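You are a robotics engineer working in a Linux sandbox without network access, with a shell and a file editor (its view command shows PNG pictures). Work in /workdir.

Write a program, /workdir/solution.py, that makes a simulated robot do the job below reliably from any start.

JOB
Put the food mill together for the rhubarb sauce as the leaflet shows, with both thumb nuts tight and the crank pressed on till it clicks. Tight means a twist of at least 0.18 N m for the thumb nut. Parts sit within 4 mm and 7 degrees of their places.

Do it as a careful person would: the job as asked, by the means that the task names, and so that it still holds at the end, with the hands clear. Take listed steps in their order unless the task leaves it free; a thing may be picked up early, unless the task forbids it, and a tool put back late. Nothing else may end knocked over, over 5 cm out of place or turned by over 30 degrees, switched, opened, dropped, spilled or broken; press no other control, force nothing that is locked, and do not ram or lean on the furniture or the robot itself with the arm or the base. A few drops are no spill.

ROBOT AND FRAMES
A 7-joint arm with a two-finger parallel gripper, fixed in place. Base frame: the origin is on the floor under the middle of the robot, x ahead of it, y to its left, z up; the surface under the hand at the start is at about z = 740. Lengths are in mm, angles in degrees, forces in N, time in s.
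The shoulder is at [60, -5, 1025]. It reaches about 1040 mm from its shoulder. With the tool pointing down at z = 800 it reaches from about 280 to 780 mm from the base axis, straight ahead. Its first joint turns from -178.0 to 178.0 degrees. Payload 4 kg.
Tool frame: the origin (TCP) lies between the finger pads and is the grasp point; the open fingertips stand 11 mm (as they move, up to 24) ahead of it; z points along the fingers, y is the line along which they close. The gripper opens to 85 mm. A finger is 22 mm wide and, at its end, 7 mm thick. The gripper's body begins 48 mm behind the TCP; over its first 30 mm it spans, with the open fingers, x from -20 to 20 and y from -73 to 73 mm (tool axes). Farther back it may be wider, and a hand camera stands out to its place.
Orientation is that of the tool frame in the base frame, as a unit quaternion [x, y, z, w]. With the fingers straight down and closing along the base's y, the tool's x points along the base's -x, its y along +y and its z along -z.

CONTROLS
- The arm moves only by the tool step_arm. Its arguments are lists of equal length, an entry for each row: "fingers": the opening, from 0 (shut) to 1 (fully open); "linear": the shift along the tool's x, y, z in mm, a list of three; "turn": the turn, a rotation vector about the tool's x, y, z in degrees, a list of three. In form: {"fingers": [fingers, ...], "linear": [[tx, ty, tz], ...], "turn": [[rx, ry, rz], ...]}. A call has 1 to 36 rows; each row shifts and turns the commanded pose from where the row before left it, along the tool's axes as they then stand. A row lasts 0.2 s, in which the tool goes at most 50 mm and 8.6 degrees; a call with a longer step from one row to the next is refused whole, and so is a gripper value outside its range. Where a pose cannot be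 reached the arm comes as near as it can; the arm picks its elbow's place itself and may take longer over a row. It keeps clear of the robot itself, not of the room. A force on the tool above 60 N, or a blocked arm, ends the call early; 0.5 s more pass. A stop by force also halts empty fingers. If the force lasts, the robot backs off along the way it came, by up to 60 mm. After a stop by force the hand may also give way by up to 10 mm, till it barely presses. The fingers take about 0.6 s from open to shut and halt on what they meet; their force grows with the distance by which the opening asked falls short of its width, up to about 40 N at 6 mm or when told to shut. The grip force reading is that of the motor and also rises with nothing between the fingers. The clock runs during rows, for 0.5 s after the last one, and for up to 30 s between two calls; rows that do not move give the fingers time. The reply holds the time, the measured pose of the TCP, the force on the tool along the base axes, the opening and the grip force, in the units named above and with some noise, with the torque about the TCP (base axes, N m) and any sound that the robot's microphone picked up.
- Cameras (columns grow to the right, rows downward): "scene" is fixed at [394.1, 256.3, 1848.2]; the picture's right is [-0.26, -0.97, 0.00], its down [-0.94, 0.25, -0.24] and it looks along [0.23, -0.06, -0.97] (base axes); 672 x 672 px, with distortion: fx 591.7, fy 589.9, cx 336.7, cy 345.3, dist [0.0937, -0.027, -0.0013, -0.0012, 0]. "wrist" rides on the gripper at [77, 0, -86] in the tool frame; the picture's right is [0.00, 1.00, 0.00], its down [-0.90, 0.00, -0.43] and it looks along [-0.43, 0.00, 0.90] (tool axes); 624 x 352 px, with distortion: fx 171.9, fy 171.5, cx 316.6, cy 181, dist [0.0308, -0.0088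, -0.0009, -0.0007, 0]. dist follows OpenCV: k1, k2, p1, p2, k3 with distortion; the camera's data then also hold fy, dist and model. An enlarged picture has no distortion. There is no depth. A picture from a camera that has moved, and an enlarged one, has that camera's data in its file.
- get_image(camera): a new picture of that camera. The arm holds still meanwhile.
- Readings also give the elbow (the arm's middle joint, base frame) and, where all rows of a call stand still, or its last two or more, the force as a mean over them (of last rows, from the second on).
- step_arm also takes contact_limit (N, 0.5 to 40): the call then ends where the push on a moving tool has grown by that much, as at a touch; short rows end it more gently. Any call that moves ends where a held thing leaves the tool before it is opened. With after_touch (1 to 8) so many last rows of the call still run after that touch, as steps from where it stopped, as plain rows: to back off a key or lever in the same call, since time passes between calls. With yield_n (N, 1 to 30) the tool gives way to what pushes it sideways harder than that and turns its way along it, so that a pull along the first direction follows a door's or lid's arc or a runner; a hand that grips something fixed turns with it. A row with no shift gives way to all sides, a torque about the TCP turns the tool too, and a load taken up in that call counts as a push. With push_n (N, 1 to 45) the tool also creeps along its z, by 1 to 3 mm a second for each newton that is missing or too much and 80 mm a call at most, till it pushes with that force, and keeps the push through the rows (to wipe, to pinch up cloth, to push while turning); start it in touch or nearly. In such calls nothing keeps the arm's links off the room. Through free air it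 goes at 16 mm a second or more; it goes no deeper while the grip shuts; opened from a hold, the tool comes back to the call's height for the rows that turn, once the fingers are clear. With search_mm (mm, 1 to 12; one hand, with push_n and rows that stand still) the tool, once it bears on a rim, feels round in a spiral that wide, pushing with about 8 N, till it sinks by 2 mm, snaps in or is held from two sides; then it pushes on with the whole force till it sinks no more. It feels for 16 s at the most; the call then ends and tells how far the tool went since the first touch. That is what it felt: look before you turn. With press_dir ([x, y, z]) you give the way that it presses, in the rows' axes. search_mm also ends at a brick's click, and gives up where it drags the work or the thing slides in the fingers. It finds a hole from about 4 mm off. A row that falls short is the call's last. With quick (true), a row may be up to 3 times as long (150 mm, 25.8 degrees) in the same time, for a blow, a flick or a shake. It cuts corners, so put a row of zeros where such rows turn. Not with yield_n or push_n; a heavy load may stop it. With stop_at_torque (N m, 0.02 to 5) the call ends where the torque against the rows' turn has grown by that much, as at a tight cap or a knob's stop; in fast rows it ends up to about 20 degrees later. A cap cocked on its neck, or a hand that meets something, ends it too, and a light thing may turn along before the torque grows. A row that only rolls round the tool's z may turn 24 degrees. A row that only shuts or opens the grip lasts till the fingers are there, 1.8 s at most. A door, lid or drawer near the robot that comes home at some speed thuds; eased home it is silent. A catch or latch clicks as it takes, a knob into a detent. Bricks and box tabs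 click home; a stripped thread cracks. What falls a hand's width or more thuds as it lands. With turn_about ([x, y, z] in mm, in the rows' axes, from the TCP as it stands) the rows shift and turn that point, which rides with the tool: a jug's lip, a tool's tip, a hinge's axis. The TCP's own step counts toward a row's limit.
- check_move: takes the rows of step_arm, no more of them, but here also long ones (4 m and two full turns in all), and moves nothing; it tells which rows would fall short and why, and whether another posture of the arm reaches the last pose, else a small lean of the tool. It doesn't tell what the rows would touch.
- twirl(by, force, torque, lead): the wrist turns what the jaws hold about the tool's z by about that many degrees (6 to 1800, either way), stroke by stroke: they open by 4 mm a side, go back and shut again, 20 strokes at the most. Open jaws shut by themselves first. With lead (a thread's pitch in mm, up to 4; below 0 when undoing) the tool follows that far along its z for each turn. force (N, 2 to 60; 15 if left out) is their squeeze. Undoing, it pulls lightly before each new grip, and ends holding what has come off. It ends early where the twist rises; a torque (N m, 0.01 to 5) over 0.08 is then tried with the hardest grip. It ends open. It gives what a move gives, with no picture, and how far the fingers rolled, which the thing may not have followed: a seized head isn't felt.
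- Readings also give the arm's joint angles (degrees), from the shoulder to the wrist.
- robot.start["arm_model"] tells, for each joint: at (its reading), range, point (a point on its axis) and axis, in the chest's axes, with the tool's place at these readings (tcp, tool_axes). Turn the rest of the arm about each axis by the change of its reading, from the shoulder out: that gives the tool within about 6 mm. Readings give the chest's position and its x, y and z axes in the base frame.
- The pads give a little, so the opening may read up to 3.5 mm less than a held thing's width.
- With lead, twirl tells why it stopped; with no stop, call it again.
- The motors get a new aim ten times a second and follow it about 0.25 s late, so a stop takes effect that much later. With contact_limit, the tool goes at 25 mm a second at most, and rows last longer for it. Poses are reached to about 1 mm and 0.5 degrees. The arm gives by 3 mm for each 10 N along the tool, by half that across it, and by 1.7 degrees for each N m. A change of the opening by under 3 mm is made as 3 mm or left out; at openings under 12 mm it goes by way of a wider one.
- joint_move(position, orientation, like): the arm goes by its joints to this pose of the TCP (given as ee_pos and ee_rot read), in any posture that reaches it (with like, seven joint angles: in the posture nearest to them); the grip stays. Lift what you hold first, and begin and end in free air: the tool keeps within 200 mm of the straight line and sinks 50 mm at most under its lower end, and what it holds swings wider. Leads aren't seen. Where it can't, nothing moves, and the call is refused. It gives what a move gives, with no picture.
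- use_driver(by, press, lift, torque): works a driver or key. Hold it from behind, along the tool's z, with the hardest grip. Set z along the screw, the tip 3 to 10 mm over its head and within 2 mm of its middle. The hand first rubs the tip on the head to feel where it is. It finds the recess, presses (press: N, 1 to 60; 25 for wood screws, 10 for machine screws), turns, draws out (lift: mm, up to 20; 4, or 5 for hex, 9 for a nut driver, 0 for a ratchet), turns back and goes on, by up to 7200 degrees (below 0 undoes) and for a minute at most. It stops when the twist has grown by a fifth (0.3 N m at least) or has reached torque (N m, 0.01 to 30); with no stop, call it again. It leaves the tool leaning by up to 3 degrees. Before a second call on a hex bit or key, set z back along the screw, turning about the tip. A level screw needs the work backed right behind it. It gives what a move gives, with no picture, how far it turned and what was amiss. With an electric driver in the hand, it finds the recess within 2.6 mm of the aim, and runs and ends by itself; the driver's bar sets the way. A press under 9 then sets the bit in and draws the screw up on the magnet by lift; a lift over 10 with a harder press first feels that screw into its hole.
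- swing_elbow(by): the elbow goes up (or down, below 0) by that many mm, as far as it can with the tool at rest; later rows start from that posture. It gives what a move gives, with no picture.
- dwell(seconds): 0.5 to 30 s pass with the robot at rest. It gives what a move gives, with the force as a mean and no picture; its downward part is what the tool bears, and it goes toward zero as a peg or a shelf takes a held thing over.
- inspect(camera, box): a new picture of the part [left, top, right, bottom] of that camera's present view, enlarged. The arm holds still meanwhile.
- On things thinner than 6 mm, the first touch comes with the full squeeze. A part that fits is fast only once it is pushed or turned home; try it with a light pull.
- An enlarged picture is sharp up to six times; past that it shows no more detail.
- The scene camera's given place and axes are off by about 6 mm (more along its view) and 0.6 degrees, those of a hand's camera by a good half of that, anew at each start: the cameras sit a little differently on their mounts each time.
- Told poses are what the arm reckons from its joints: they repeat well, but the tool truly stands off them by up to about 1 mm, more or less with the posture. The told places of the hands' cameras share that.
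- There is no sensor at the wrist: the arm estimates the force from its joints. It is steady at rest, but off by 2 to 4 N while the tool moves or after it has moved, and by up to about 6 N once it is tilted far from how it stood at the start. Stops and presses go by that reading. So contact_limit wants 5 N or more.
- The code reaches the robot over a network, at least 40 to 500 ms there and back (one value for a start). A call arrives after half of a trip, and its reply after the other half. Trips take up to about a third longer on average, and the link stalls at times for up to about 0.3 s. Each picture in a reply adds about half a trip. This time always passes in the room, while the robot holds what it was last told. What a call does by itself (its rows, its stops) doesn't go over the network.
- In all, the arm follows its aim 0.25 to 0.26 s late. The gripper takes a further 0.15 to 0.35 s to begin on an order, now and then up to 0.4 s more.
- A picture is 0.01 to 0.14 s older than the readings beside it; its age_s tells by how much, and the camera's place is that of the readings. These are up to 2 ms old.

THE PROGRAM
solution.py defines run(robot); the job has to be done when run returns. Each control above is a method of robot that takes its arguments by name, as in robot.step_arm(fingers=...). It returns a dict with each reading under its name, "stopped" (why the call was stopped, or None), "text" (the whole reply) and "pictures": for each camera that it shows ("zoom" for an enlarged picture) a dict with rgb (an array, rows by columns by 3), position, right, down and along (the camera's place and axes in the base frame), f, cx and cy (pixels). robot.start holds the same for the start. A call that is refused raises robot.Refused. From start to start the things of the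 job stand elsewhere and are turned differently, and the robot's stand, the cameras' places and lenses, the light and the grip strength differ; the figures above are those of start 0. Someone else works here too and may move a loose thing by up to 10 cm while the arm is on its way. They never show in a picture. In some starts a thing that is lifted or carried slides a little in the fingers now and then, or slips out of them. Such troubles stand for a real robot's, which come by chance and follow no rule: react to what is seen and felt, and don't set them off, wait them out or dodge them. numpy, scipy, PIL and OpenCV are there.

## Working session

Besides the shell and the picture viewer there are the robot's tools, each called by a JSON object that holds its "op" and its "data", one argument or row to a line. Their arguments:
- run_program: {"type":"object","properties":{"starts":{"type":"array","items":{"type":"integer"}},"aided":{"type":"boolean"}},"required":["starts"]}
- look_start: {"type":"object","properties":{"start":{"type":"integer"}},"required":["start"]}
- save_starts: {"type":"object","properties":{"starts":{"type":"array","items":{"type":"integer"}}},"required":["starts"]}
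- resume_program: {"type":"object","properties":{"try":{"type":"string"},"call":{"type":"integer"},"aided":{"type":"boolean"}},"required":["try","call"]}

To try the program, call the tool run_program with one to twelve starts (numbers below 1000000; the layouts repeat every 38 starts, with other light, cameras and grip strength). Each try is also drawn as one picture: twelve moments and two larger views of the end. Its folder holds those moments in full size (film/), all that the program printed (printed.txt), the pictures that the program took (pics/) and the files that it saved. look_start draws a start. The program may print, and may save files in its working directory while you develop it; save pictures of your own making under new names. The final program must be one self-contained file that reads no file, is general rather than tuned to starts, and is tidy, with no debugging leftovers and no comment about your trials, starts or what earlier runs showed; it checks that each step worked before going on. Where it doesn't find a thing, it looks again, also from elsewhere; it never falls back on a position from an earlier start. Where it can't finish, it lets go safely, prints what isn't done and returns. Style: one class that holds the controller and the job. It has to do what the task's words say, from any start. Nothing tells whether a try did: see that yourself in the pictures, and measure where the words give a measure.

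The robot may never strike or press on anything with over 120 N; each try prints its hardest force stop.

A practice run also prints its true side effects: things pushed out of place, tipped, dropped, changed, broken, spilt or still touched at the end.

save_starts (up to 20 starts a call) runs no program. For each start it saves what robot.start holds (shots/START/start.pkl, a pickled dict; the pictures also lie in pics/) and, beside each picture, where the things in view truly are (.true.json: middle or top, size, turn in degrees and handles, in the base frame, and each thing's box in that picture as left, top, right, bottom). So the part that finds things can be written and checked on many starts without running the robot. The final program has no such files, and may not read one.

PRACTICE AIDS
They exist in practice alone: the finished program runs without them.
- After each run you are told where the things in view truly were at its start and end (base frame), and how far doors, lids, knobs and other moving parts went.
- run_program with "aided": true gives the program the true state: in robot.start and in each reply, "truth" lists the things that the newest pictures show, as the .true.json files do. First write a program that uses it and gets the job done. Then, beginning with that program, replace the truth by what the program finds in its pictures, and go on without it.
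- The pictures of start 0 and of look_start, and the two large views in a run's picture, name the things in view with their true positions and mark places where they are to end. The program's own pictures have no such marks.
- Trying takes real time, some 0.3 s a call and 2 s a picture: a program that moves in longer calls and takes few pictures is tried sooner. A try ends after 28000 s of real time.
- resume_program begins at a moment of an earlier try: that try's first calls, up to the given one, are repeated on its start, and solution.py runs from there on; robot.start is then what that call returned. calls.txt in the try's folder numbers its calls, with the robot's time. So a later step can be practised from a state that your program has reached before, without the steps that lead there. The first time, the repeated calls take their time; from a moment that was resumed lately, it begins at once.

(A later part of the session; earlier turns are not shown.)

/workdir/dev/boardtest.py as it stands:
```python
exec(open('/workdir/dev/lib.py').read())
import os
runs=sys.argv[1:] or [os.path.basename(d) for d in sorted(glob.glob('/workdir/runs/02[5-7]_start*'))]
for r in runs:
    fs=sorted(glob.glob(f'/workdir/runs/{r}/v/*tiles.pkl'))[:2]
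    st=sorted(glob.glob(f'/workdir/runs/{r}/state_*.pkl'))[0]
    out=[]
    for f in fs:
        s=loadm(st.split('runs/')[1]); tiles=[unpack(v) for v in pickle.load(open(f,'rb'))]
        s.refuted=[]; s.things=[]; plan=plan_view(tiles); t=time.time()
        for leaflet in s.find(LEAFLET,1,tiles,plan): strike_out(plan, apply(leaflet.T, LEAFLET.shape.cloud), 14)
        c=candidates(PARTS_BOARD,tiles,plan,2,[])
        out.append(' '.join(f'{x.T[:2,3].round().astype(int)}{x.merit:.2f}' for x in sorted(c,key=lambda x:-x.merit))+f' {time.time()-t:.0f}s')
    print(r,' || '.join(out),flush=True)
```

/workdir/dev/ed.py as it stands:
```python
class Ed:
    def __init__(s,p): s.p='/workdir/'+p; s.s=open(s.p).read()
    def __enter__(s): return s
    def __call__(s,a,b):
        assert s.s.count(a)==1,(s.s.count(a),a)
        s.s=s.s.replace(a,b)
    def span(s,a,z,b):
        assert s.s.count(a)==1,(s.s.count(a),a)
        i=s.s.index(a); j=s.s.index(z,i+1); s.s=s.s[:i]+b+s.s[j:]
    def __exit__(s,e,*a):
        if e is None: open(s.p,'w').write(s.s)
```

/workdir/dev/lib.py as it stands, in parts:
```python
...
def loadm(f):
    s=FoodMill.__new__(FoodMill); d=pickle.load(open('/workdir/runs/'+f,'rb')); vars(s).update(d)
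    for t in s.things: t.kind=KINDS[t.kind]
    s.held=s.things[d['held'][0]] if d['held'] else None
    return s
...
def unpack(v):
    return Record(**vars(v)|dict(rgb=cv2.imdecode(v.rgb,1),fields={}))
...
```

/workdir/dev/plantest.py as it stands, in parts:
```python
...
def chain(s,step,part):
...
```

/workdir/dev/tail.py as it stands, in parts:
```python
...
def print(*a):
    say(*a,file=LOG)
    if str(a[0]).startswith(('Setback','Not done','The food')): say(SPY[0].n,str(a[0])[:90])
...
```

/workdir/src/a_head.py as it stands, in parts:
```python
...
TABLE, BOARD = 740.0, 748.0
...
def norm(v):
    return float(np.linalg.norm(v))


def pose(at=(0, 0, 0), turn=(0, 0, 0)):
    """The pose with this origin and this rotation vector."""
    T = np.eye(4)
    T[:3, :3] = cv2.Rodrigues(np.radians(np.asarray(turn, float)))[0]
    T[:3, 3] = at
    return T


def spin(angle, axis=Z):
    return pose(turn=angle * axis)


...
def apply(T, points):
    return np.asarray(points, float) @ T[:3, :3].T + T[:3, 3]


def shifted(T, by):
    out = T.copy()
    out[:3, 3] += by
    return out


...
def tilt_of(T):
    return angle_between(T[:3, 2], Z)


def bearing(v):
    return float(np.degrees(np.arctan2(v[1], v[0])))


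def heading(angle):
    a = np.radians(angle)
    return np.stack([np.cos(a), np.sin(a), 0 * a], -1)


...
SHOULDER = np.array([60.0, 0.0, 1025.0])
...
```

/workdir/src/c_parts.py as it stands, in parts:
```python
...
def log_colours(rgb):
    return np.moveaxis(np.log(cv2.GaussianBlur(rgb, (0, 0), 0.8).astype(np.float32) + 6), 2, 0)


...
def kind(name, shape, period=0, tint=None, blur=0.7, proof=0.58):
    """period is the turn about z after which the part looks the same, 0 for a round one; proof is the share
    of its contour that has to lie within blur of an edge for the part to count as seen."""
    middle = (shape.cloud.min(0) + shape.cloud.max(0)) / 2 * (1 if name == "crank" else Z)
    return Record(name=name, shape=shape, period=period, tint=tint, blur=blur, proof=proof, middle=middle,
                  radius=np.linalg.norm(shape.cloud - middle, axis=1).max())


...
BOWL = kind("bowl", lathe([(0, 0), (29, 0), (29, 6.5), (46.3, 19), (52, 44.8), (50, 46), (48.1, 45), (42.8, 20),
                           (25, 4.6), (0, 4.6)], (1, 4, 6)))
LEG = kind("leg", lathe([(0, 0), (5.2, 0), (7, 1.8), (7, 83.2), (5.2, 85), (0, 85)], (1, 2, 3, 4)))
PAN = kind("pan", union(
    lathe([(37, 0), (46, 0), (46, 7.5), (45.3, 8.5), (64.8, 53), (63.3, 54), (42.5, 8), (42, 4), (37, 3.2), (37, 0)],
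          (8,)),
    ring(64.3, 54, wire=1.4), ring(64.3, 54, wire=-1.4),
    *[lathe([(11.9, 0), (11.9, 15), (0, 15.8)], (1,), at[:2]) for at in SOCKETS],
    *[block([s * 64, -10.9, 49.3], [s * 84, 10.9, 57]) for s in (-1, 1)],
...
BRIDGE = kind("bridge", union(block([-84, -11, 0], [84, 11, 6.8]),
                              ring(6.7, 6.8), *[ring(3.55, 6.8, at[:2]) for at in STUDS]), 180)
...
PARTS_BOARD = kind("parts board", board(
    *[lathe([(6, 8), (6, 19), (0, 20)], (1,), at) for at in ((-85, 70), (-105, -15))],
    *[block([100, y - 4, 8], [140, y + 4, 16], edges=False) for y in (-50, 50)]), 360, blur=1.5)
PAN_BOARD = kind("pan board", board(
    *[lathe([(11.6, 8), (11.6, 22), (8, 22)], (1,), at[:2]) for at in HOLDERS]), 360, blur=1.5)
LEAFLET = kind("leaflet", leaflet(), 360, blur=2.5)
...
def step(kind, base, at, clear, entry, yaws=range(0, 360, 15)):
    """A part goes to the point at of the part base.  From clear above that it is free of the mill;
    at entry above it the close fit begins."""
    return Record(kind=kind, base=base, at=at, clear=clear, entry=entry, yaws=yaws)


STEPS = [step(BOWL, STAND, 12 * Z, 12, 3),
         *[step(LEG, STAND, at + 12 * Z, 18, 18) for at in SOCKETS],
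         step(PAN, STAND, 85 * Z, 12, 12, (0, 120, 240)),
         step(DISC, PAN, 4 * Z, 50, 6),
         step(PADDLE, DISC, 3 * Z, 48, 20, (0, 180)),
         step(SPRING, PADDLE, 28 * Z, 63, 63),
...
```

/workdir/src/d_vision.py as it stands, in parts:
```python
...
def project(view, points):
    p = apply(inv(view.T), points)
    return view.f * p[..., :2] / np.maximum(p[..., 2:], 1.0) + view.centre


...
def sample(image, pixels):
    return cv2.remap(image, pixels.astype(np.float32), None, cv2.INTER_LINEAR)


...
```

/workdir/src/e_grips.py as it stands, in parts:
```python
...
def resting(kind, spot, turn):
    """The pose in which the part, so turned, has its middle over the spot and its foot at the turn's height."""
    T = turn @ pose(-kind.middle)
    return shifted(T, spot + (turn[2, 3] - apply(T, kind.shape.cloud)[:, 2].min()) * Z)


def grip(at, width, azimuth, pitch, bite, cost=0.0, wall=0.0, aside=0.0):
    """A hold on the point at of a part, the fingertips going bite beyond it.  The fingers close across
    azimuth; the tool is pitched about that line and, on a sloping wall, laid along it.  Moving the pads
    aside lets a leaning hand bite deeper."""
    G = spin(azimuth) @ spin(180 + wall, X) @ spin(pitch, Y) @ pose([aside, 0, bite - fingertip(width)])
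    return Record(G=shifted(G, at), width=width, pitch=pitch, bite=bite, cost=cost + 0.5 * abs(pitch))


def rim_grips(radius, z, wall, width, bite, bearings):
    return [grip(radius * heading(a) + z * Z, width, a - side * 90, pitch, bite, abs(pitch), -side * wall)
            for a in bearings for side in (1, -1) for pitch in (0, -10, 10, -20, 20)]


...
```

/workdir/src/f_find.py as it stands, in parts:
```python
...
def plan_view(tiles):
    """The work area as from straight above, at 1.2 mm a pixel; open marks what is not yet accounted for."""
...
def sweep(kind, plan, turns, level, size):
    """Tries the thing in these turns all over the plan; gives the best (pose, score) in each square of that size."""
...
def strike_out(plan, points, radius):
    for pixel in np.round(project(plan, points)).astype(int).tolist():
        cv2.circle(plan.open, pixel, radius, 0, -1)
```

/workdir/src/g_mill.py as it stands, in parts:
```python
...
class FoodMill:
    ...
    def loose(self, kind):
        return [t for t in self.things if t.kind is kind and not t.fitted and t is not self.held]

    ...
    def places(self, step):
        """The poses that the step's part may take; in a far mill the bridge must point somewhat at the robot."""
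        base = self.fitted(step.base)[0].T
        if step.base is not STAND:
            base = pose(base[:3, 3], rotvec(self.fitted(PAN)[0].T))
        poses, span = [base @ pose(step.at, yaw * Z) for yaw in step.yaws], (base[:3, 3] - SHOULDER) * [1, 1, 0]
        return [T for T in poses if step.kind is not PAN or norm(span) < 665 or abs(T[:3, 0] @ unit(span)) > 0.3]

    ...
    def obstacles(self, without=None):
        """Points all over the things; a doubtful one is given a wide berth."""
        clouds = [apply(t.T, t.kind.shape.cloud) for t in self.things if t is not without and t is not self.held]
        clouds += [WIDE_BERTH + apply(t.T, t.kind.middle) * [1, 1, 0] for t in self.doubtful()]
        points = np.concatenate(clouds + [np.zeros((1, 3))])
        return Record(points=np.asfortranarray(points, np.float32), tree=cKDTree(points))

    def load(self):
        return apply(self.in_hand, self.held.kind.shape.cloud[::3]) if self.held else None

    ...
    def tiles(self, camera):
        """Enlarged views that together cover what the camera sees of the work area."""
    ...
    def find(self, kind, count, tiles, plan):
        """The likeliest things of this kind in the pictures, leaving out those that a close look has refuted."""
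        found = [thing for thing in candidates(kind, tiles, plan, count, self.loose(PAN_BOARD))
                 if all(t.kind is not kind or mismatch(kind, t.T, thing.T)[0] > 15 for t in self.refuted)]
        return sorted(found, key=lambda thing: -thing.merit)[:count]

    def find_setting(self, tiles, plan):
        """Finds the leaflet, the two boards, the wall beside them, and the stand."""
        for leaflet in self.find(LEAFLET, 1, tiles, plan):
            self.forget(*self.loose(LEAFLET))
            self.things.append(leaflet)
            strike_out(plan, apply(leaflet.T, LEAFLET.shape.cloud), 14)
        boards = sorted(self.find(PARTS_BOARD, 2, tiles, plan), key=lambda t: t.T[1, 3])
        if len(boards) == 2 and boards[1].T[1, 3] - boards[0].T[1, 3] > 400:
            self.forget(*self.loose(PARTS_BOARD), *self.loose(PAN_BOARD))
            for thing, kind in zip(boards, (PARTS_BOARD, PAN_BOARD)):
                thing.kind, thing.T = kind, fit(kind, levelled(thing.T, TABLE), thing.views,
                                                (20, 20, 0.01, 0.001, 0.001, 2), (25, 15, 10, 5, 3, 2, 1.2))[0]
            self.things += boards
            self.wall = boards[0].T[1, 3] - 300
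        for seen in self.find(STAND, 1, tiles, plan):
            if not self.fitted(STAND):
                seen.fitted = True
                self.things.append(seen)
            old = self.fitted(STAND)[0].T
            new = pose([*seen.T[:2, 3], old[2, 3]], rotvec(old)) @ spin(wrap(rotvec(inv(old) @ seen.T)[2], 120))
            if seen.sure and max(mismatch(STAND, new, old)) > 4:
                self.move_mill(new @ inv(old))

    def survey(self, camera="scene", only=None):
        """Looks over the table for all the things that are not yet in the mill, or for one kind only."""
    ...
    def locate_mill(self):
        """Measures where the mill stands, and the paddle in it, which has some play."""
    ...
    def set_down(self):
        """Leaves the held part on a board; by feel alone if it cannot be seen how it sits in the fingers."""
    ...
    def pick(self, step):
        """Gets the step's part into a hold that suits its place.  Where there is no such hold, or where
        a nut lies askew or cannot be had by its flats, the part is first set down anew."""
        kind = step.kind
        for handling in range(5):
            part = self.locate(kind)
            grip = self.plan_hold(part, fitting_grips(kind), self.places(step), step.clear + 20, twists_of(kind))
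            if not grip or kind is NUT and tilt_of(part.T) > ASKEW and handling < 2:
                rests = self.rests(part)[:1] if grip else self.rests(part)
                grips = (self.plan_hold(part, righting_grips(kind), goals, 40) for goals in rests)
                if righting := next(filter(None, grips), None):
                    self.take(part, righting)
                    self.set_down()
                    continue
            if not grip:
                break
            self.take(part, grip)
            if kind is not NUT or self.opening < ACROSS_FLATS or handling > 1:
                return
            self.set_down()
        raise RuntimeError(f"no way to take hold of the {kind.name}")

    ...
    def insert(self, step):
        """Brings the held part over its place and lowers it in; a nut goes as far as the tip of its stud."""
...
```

View /tmp/plan.jpg

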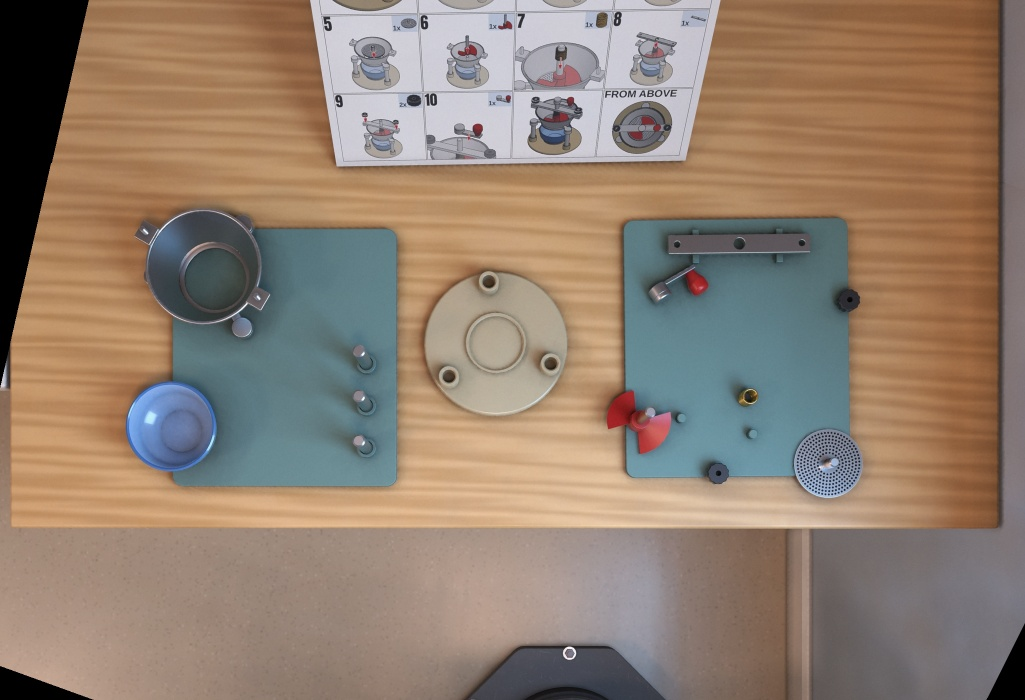

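```bash
cd /workdir && python - <<'EOF'
import sys; sys.path.insert(0,'/workdir/dev')
from ed import Ed
with Ed('src/f_find.py') as e:
    e('''    searches = [sweep(kind, plan, [spin(yaw) for yaw in yaws or [0]], level, 50 if kind is LEG else 310)]
''','''    size = {"leg": 50, "parts board": 156}.get(kind.name, 310)
    searches = [sweep(kind, plan, [spin(yaw) for yaw in yaws or [0]], level, size)]
    if kind is PARTS_BOARD:
        searches = [[(T, score) for T, score in searches[0] if greenness(plan, apply(T, kind.shape.cloud)) > 0.5]]
''')
    e('''def greyness(plan):''','''def greenness(plan, points):
    """The share of the points at which the plan is greener than it mostly is."""
    r, g, _ = log_colours(plan.rgb[::4, ::4])
    green = g - r > np.median((g - r)[plan.open[::4, ::4] > 0]) + 0.15
    return sample(np.float32(green), project(plan, points)[None] / 4).mean()


def greyness(plan):''')
EOF
cat > /tmp/g.py <<'EOF'
exec(open('/workdir/dev/lib.py').read())
import os
for d in sorted(glob.glob('/workdir/runs/02[0567]_start*')):
    f=sorted(glob.glob(d+'/v/*tiles.pkl'))[1]
    st=sorted(glob.glob(d+'/state_*.pkl'))[0]
    s=loadm(st.split('runs/')[1]); tiles=[unpack(v) for v in pickle.load(open(f,'rb'))]
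    plan=plan_view(tiles)
    for leaflet in s.loose(LEAFLET): strike_out(plan, apply(leaflet.T, LEAFLET.shape.cloud), 14)
    r,g,_=log_colours(plan.rgb[::4,::4]); med=np.median((g-r)[plan.open[::4,::4]>0])
    B=s.loose(PARTS_BOARD)+s.loose(PAN_BOARD)
    o=[(round(float(greenness(plan,apply(b.T,b.kind.shape.cloud))),2),round(float(np.median(sample(g-r,project(plan,apply(b.T,b.kind.shape.cloud))[None]/4))-med),2)) for b in B]
    gap=B and round(float(greenness(plan,apply((B[0].T+B[1].T)/2,PARTS_BOARD.shape.cloud))),2)
    print(d[14:],o,gap,B and (B[1].T-B[0].T)[:2,3].round())
EOF
python /tmp/g.py
```

```text
020_start38 [(0.82, 0.4), (0.97, 0.4)] 0.0 [-13. 557.]
020_start44 [(0.84, 0.4), (0.88, 0.41)] 0.03 [-50. 535.]
020_start45 [(0.9, 0.45), (0.97, 0.42)] 0.02 [  5. 545.]
020_start49 [(0.87, 0.46), (0.97, 0.42)] 0.04 [  6. 587.]
020_start50 [(0.89, 0.42), (0.97, 0.43)] 0.03 [  1. 553.]
020_start51 [(0.91, 0.47), (0.97, 0.44)] 0.15 [-13. 537.]
020_start52 [(0.86, 0.42), (0.88, 0.32)] 0.03 [-23. 540.]
020_start53 [(0.88, 0.47), (0.92, 0.4)] 0.03 [ 13. 538.]
020_start54 [(0.88, 0.46), (0.97, 0.44)] 0.02 [ 10. 544.]
020_start55 [(0.9, 0.48), (0.97, 0.45)] 0.13 [-23. 584.]
020_start56 [(0.92, 0.48), (0.97, 0.44)] 0.16 [  9. 529.]
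020_start57 [(0.85, 0.44), (0.98, 0.43)] 0.1 [ -1. 530.]
025_start76 [(0.83, 0.42), (0.97, 0.41)] 0.0 [-15. 557.]
025_start77 [(0.9, 0.43), (0.94, 0.37)] 0.0 [ -6. 570.]
025_start78 [(0.88, 0.43), (0.94, 0.39)] 0.0 [  9. 586.]
025_start79 [(0.9, 0.48), (0.98, 0.46)] 0.16 [ 17. 534.]
025_start80 [(0.86, 0.45), (0.96, 0.43)] 0.05 [  2. 546.]
025_start81 [(0.93, 0.49), (0.98, 0.46)] 0.09 [ -2. 544.]
025_start82 [(0.87, 0.45), (0.97, 0.42)] 0.03 [-17. 554.]
025_start83 [(0.88, 0.42), (0.96, 0.39)] 0.01 [  3. 544.]
025_start84 [(0.84, 0.41), (0.98, 0.42)] 0.01 [ -5. 543.]
025_start85 [(0.77, 0.28), (0.97, 0.44)] 0.02 [ -6. 600.]
025_start86 [(0.87, 0.45), (0.95, 0.41)] 0.01 [ -2. 576.]
025_start87 [(0.93, 0.5), (0.97, 0.43)] 0.18 [  4. 588.]
026_start56 [(0.92, 0.48), (0.97, 0.44)] 0.15 [  9. 529.]
026_start79 [(0.9, 0.48), (0.98, 0.46)] 0.17 [ 16. 534.]Traceback (most recent call last):
  File "/tmp/g.py", line 4, in <module>
    f=sorted(glob.glob(d+'/v/*tiles.pkl'))[1]
      ~~~~~~~~~~~~~~~~~~~~~~~~~~~~~~~~~~~~^^^
IndexError: list index out of range
```

```bash
cd /workdir && sed -i "s|    st=sorted(glob.glob(f'/workdir/runs/{r}/state_\*.pkl'))\[0\]|    st=(sorted(glob.glob(f'/workdir/runs/{r}/state_*.pkl')) or ['runs/027_start23/'+os.path.basename(glob.glob('/workdir/runs/027_start23/state*')[0])])[0]|" dev/boardtest.py && python dev/boardtest.py 2>&1 | cut -c1-200
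```

```text
025_start76 [ 658 -130]0.93 [647 424]0.68 3s || [ 660 -120]0.96 [646 435]0.66 [ 745 -119]0.46 3s
025_start77 [662 -68]0.77 [655 493]0.63 3s || [650 -68]0.78 [644 499]0.70 3s
025_start78 [ 647 -110]0.80 [656 471]0.67 [ 730 -103]0.49 3s || [ 648 -117]0.86 [659 466]0.68 [654 382]0.40 3s
025_start79 [574 -98]0.85 [589 433]0.71 3s || [ 550 -119]0.86 [568 413]0.71 2s
025_start80 [498 -21]0.83 [500 524]0.66 3s || [500 -22]0.77 [504 521]0.67 3s
025_start81 [ 560 -115]0.76 [561 429]0.66 3s || [ 557 -114]0.76 [552 431]0.65 4s
025_start82 [ 591 -162]0.89 [574 385]0.53 3s || [ 601 -171]0.90 [583 382]0.61 3s
025_start83 [ 594 -119]0.80 [598 423]0.67 3s || [ 601 -118]0.79 [604 424]0.67 3s
025_start84 [ 651 -156]0.87 [642 383]0.71 3s || [ 650 -170]0.87 [644 373]0.70 2s
025_start85 [ 508 -186]0.99 [497 415]0.59 3s || [ 509 -187]0.99 [497 415]0.58 [ 600 -191]0.43 3s
025_start86 [646 -78]0.89 [644 494]0.60 2s || [655 -72]0.89 [652 503]0.63 2s
025_start87 [504 -69]0.81 [508 519]0.73 2s || [500 -71]0.84 [504 517]0.73 2s
026_start56 [ 499 -175]0.86 [506 352]0.64 2s || [ 500 -168]0.85 [510 358]0.64 2s
026_start79 [574 -98]0.85 [589 433]0.71 2s || [ 550 -119]0.86 [567 413]0.70 2s
026_start81 
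026_start85 
026_start88 [556 -65]0.90 [559 489]0.60 2s || [559 -59]0.82 [561 490]0.60 2s
026_start89 [ 606 -115]0.83 [594 418]0.68 2s || [ 603 -121]0.83 [591 412]0.68 2s
026_start90 [555  -6]0.72 [522 526]0.64 3s || [548 -11]0.75 [526 518]0.69 2s
026_start91 [ 550 -109]0.73 [559 436]0.65 2s || [ 550 -117]0.77 [558 431]0.64 2s
026_start92 [ 601 -118]0.87 [608 425]0.65 2s || [ 599 -119]0.84 [611 419]0.65 2s
026_start93 [550 -92]0.88 [522 489]0.72 2s || [569 -94]0.87 [545 489]0.70 2s
026_start94 [ 515 -176]0.91 [526 352]0.65 2s || [ 499 -169]0.90 [512 358]0.65 2s
026_start95 [601 -74]0.83 [594 450]0.59 3s || [601 -69]0.86 [599 461]0.69 3s
027_start20 [ 667 -191]0.88 [634 332]0.69 2s || [ 668 -176]0.87 [636 348]0.68 2s
027_start21 [558  16]0.87 [547 582]0.70 2s || [560  16]0.87 [551 582]0.70 2s
027_start22 [602 -38]0.83 [611 504]0.66 [707 -42]0.42 2s || [590 -33]0.84 [599 511]0.66 [599 426]0.42 2s
027_start23 [ 665 -113]0.79 [652 426]0.60 3s || [ 662 -131]0.78 [652 409]0.60 3s
027_start24 [608 -78]0.92 [624 473]0.61 3s || [609 -87]0.93 [619 462]0.68 2s
027_start25 [483   4]0.84 [476 587]0.71 2s || [492  -6]0.88 [489 577]0.71 2s
027_start26 [567 -63]0.84 [538 487]0.66 2s || [562 -60]0.83 [534 490]0.66 3s
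027_start27 [642 -16]0.81 [635 506]0.74 2s || [649  -2]0.81 [638 523]0.74 2s
027_start81 [ 564 -118]0.75 [561 429]0.66 2s || [ 557 -113]0.76 [553 432]0.65 2s
027_start85 [ 508 -193]0.88 [497 415]0.58 [ 595 -191]0.43 3s || [ 516 -191]0.89 [505 416]0.58 3s
027_start92 [ 601 -118]0.87 [608 425]0.64 2s || [ 599 -119]0.85 [611 419]0.64 2s
027_start93 [550 -92]0.88 [522 489]0.72 2s || [568 -94]0.88 [545 488]0.72 2s
```

```bash
cd /workdir && python - <<'EOF'
import sys; sys.path.insert(0,'/workdir/dev')
from ed import Ed
with Ed('src/g_mill.py') as e:
    e('''        boards = sorted(self.find(PARTS_BOARD, 2, tiles, plan), key=lambda t: t.T[1, 3])
        if len(boards) == 2 and boards[1].T[1, 3] - boards[0].T[1, 3] > 400:
''','''        pairs = [(a, b) for a, b in itertools.permutations(self.find(PARTS_BOARD, 3, tiles, plan), 2)
                 if (b.T - a.T)[1, 3] > 400]
        if pairs:
            boards = max(pairs, key=lambda pair: sum(t.merit for t in pair))
''')
    e('''            self.set_down()
        self.locate_mill()
''','''            self.set_down()
        if not self.held and not self.loose(PARTS_BOARD):
            self.survey()
        self.locate_mill()
''')
EOF
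grep -n "==\|Setback\|survey" runs/027_start27/log.txt | cut -c1-330; ls runs/027_start27
```

```text
3:@18 survey leaflet 0.92 [847 163] t1; board 0.81 [645 -22] t0; board 0.74 [637 506] t0; stand 0.84 [719 227] t0; pan 0.82 [749 625] t0; bowl 0.67 [534 571] t0; disc 0.81 [673  51] t1; bridge 0.90 [763 -19] t0; paddle 1.25 [485 119] t13; leg 0.99 [515 419] t1; leg 0.83 [613 410] t1; leg 0.81 [564 415] t0; crank 1.19 [685 -50] t
25:@67 survey leaflet 0.92 [855 182] t1; board 0.81 [651  -6] t0; board 0.74 [639 523] t0; stand 0.84 [724 244] t0; pan 0.82 [750 643] t0; bowl 0.98 [537 587] t0; disc 0.87 [680  65] t0; bridge 0.91 [771  -4] t0; paddle 1.25 [491 133] t13; leg 1.01 [519 434] t0; leg 0.83 [568 430] t0; leg 0.81 [618 425] t1; crank 1.20 [692 -35] 
30:== begin 0 bowl call 74 rt 225 cpu 31
63:== begin 1 leg call 114 rt 283 cpu 34
94:== begin 2 leg call 152 rt 333 cpu 36
127:== begin 3 leg call 192 rt 380 cpu 38
160:== begin 4 pan call 232 rt 435 cpu 41
168:Setback: no way to take hold of the pan
170:== begin 4 pan call 246 rt 453 cpu 43
181:Setback: no way to take hold of the pan
183:== begin 4 pan call 263 rt 480 cpu 47
194:Setback: no way to take hold of the pan
196:== begin 4 pan call 280 rt 511 cpu 51
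205:Setback: no way to take hold of the pan
207:== begin 4 pan call 295 rt 533 cpu 54
218:Setback: no way to take hold of the pan
220:== begin 4 pan call 312 rt 558 cpu 56
231:Setback: no way to take hold of the pan
calls.txt
film
film.png
log.txt
pics
printed.txt
solution.py
state_114.pkl
state_152.pkl
state_192.pkl
state_232.pkl
state_246.pkl
state_263.pkl
state_280.pkl
state_295.pkl
state_312.pkl
state_74.pkl
v
```

```bash
cd /workdir && cat > /tmp/p.py <<'EOF'
exec(open('/workdir/dev/lib.py').read())
tiles=[unpack(v) for v in pickle.load(open(sorted(glob.glob('/workdir/runs/027_start27/v/*_tiles.pkl'))[1],'rb'))]
plan=plan_view(tiles); cv2.imwrite('/tmp/plan.jpg',plan.rgb[:,:,::-1])
EOF
python /tmp/p.py
```

```text
(no output)
```

View /tmp/plan.jpg

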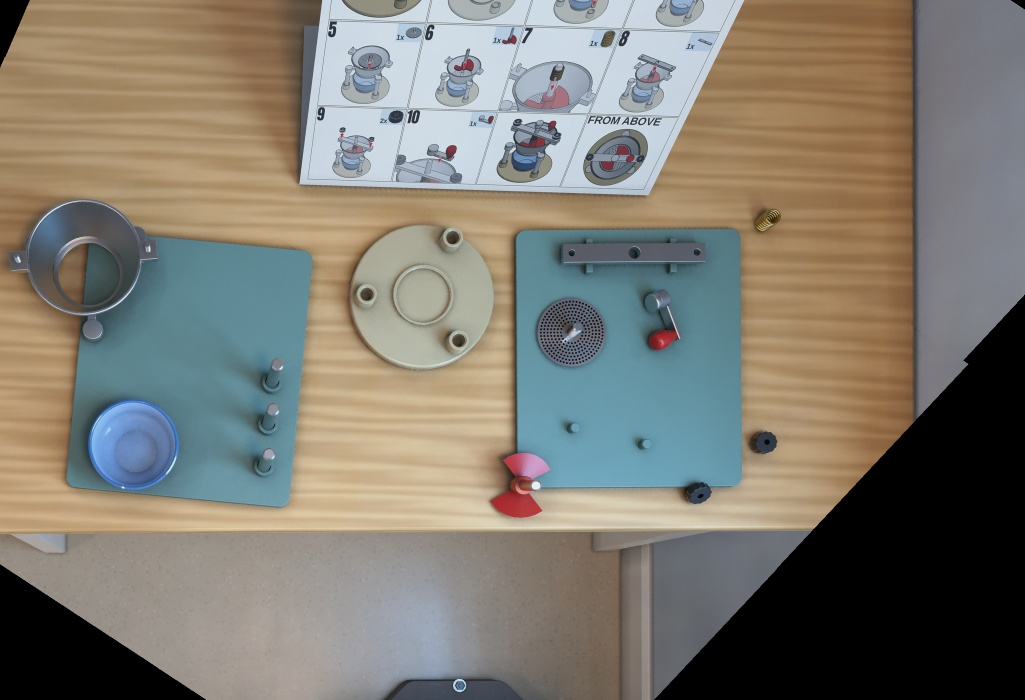

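```bash
cd /workdir && python - <<'EOF'
import sys; sys.path.insert(0,'/workdir/dev')
from ed import Ed
with Ed('src/e_grips.py') as e:
    e('''def rim_grips(radius, z, wall, width, bite, bearings):
    return [grip(radius * heading(a) + z * Z, width, a - side * 90, pitch, bite, abs(pitch), -side * wall)
            for a in bearings for side in (1, -1) for pitch in (0, -10, 10, -20, 20)]
''','''def rim_grips(kind, most_pitch):
    radius, z, wall, width, bite = (48.1, 36, 12.2, 4, 11) if kind is BOWL else (59.3, 43.5, 24, 3, 14)
    return [grip(radius * heading(a) + z * Z, width + abs(pitch) // 30 * 3, a - side * 90, pitch, bite, abs(pitch),
                 -side * wall) for a in range(0, 360, 5) if kind is BOWL or 30 <= a % 180 <= 150
            for side in (1, -1) for pitch in range(-most_pitch, most_pitch + 1, 10)]
''')
    e('''    if kind is BOWL:
        return rim_grips(48.1, 36, 12.2, 4, 11, range(0, 360, 10))
    if kind is PAN:
        return rim_grips(59.3, 43.5, 24, 3, 14, [a for a in range(0, 360, 5) if 30 <= a % 180 <= 150])
''','''    if kind is BOWL or kind is PAN:
        return rim_grips(kind, 20)
''')
    e('''    sizes = {"spring": (14, 18, (6, 3, 0), 90), "leg": (65, 14, (5, 2, -1), 90), "paddle": (60, 12, (8, 4), 130)}
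    if kind.name not in sizes:
        return fitting_grips(kind)
    height, width, bites, pitch = sizes[kind.name]
''','''    if kind is BOWL or kind is PAN:
        return rim_grips(kind, 60)
    if kind is BRIDGE:
        return bridge_grips(50, range(-24, 25, 6))
    height, width, bites, pitch = {"spring": (14, 18, (6, 3, 0), 90), "leg": (65, 14, (5, 2, -1), 90),
                                   "paddle": (60, 12, (8, 4), 130), "sieve disc": (16, 12, (7, 5, 3), 60)}[kind.name]
''')
    e('''        return [grip(3.4 * Z, 22, a, pitch, bite, 2.5 * (7 - bite) + 6 * abs(wall), wall) for a in (0, 180)
                for pitch in range(-25, 26, 5) for bite in (7, 5, 1.8) for wall in (0, -3, 3, -7, 7)]
''','''        return bridge_grips(25, (0, -3, 3, -7, 7))
''')
    e('''def fitting_grips(kind):''','''def bridge_grips(most_pitch, walls):
    return [grip(3.4 * Z, 22, a, pitch, bite, 2.5 * (7 - bite) + 6 * abs(wall), wall) for a in (0, 180)
            for pitch in range(-most_pitch, most_pitch + 1, 5) for bite in (7, 5, 1.8) for wall in walls]


def fitting_grips(kind):''')
EOF
python dev/plantest.py 027_start27/state_246.pkl:4
grep -h "truth new" runs/02[0-7]*/log.txt | awk '{print $4,$5}' | sed 's/\[.*//' | sort | uniq -c; cat runs/027_start22/printed.txt | tail -20
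```

```text
027_start27/state_246.pkl:4 [751. 644. 748.] 0 ['pitch 30 bite 14 c30 lean 38 -> t0 [566. 550.] 2s', 'FIT pitch 0 bite 14 c0 lean 24 0s']
     46 food mill
     21 gift crate
     29 maple syrup
     49 mill bridge
    101 mill crank
    145 mill leg
     49 mill paddle
     93 mill pan
     15 mill parts
     65 mill spring
     47 sauce bowl
     51 sieve disc
     64 thumb nut
286 Setback: stopped in row 4: the held thing left the tool; the commanded pose is now the mea
676 Setback: the thumb nut slid in the fingers on its way
695 Setback: the thumb nut is no longer where it was
958 The food mill is put together.
```

```bash
cd /workdir && cat > dev/fuzz2.py <<'EOF'
exec(open('/workdir/dev/plantest.py').read().split('if __name__')[0])
import re
def at_step(run,k,rng):
    n=re.search(r'== begin 0 .*call (\d+)',open(f'runs/{run}/log.txt').read())[1]
    s=loadm(f'{run}/state_{n}.pkl'); s.shunned=[]
    if not s.loose(PARTS_BOARD):
        tiles=[unpack(v) for v in pickle.load(open(sorted(glob.glob(f'runs/{run}/v/*tiles.pkl'))[1],'rb'))]; s.find_setting(tiles,plan_view(tiles))
    for t in s.things: t.sure=True
    for st in STEPS[:k]:
        p=s.loose(st.kind)[0]; P=s.places(st); p.T=P[rng.integers(len(P))]; p.fitted=True
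    return s
if __name__=='__main__':
  seed=int(sys.argv[1]); rng=np.random.default_rng(seed)
  for it in range(int(sys.argv[2])):
    run='027_start%d'%rng.choice([20,23,27,21,25]); k=int(rng.choice(eval(sys.argv[3])))
    s=at_step(run,k,rng); step=STEPS[k]; kind=step.kind; part=s.loose(kind)[0]
    turns={'crank':[spin(80,X),spin(-80,X),pose()],'thumb nut':[spin(20,X),pose(),pose()],'spring':[spin(90,X),pose()],'paddle':[pose(),spin(15,X)]}.get(kind.name,[pose()])
    pts=s.obstacles(part).points; tall=cKDTree(pts[pts[:,2]>BOARD+2]); flat=cKDTree(pts[pts[:,2]<BOARD+2,:2])
    B=s.loose(PAN_BOARD if k<5 else PARTS_BOARD)[0].T
    while True:
        p=apply(B,[rng.uniform(0,190),rng.uniform(-190,190),0]); p[2]=TABLE
        T=resting(kind,p,spin(rng.uniform(0,360))@turns[rng.integers(len(turns))]); c=apply(T,kind.shape.cloud); on=flat.query(c[:,:2])[0]<4
        if on.mean()>.6: T=shifted(T,8*Z)
        elif on.any(): continue
        if tall.query(apply(T,kind.shape.cloud))[0].min()>12 and c[:,1].min()>s.wall+20: break
    part.T=T; c=apply(T,kind.middle); r=chain(s,step,part)
    print(f'{seed}/{it} {run[9:]}',kind.name,c[:2].round(),f'd{norm((c-SHOULDER)[:2]):.0f} t{tilt_of(T):.0f} b{bearing(T[:3,2]):.0f} y{bearing(T[:3,0]):.0f}',r,flush=True)
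EOF
export OMP_NUM_THREADS=1 OPENBLAS_NUM_THREADS=1; (timeout 500 python dev/fuzz2.py 1 70 "[0,1,4,5,6,8]" > /tmp/f1.txt 2>&1 & timeout 500 python dev/fuzz2.py 2 60 "[7,9,10,11]" > /tmp/f2.txt 2>&1; wait); wc -l /tmp/f?.txt; grep -h "NONE\|LOOP\|Error" /tmp/f?.txt | cut -c1-220; grep -h -- "->" /tmp/f1.txt | cut -c1-200
```

```text
   70 /tmp/f1.txt
   60 /tmp/f2.txt
  130 total
1/20 23 bridge [ 831. -305.] d829 t0 b0 y-115 ['NONE 0s']
1/47 20 bridge [853. -54.] d795 t0 b0 y-62 ['NONE 0s']
```

```bash
cd /workdir && cat /tmp/f1.txt /tmp/f2.txt | grep " d[89]" | cut -c1-220; grep -c -- "->" /tmp/f2.txt
```

```text
1/1 25 pan [627. 606.] d830 t0 b0 y100 ['FIT pitch 0 bite 14 c0 lean 24 0s']
1/3 27 pan [742. 422.] d802 t0 b0 y-58 ['FIT pitch 0 bite 14 c0 lean 24 0s']
1/9 21 bowl [692. 540.] d832 t0 b0 y161 ['FIT pitch 0 bite 11 c0 lean 12 0s']
1/15 27 leg [823. 562.] d948 t0 b0 y-149 ['FIT pitch 45 bite 12 c0 lean 45 0s']
1/16 23 bowl [800. 325.] d808 t0 b0 y-31 ['FIT pitch 0 bite 11 c0 lean 12 0s']
1/18 21 pan [631. 638.] d856 t0 b0 y137 ['FIT pitch 0 bite 14 c0 lean 24 0s']
1/20 23 bridge [ 831. -305.] d829 t0 b0 y-115 ['NONE 0s']
1/23 27 pan [696. 599.] d874 t0 b0 y-13 ['FIT pitch 0 bite 14 c0 lean 24 0s']
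1/26 27 bowl [768. 442.] d834 t0 b0 y-110 ['FIT pitch 0 bite 11 c0 lean 12 0s']
1/28 27 leg [752. 512.] d860 t0 b0 y149 ['FIT pitch 30 bite 12 c0 lean 30 0s']
1/44 27 bowl [772. 450.] d842 t0 b0 y14 ['FIT pitch 10 bite 11 c10 lean 16 0s']
1/52 25 leg [641. 680.] d894 t0 b0 y-173 ['FIT pitch 35 bite 12 c0 lean 35 0s']
1/58 21 leg [737. 494.] d838 t0 b0 y174 ['FIT pitch 25 bite 12 c0 lean 25 0s']
1/61 23 bowl [795. 363.] d820 t0 b0 y-45 ['FIT pitch 0 bite 11 c0 lean 12 0s']
1/69 27 pan [716. 587.] d881 t0 b0 y-144 ['FIT pitch 0 bite 14 c0 lean 24 0s']
2/28 23 thumb nut [ 814. -304.] d813 t20 b106 y-164 ['FIT pitch 10 bite 2 c12 lean 21 1s']
2/31 20 crank [ 787. -362.] d812 t0 b0 y70 ['pitch 20 bite 9 c0 lean 20 -> t0 [ 646. -256.] 2s', 'FIT pitch 5 bite 7 c0 lean 5 0s']
2/41 23 thumb nut [ 845. -307.] d843 t0 b0 y-105 ['FIT pitch 25 bite 4 c6 lean 25 0s']
2/57 23 crank [ 852. -244.] d829 t0 b0 y92 ['pitch 20 bite 9 c0 lean 20 -> t0 [ 643. -216.] 2s', 'FIT pitch 0 bite 7 c0 lean 0 0s']
9
```

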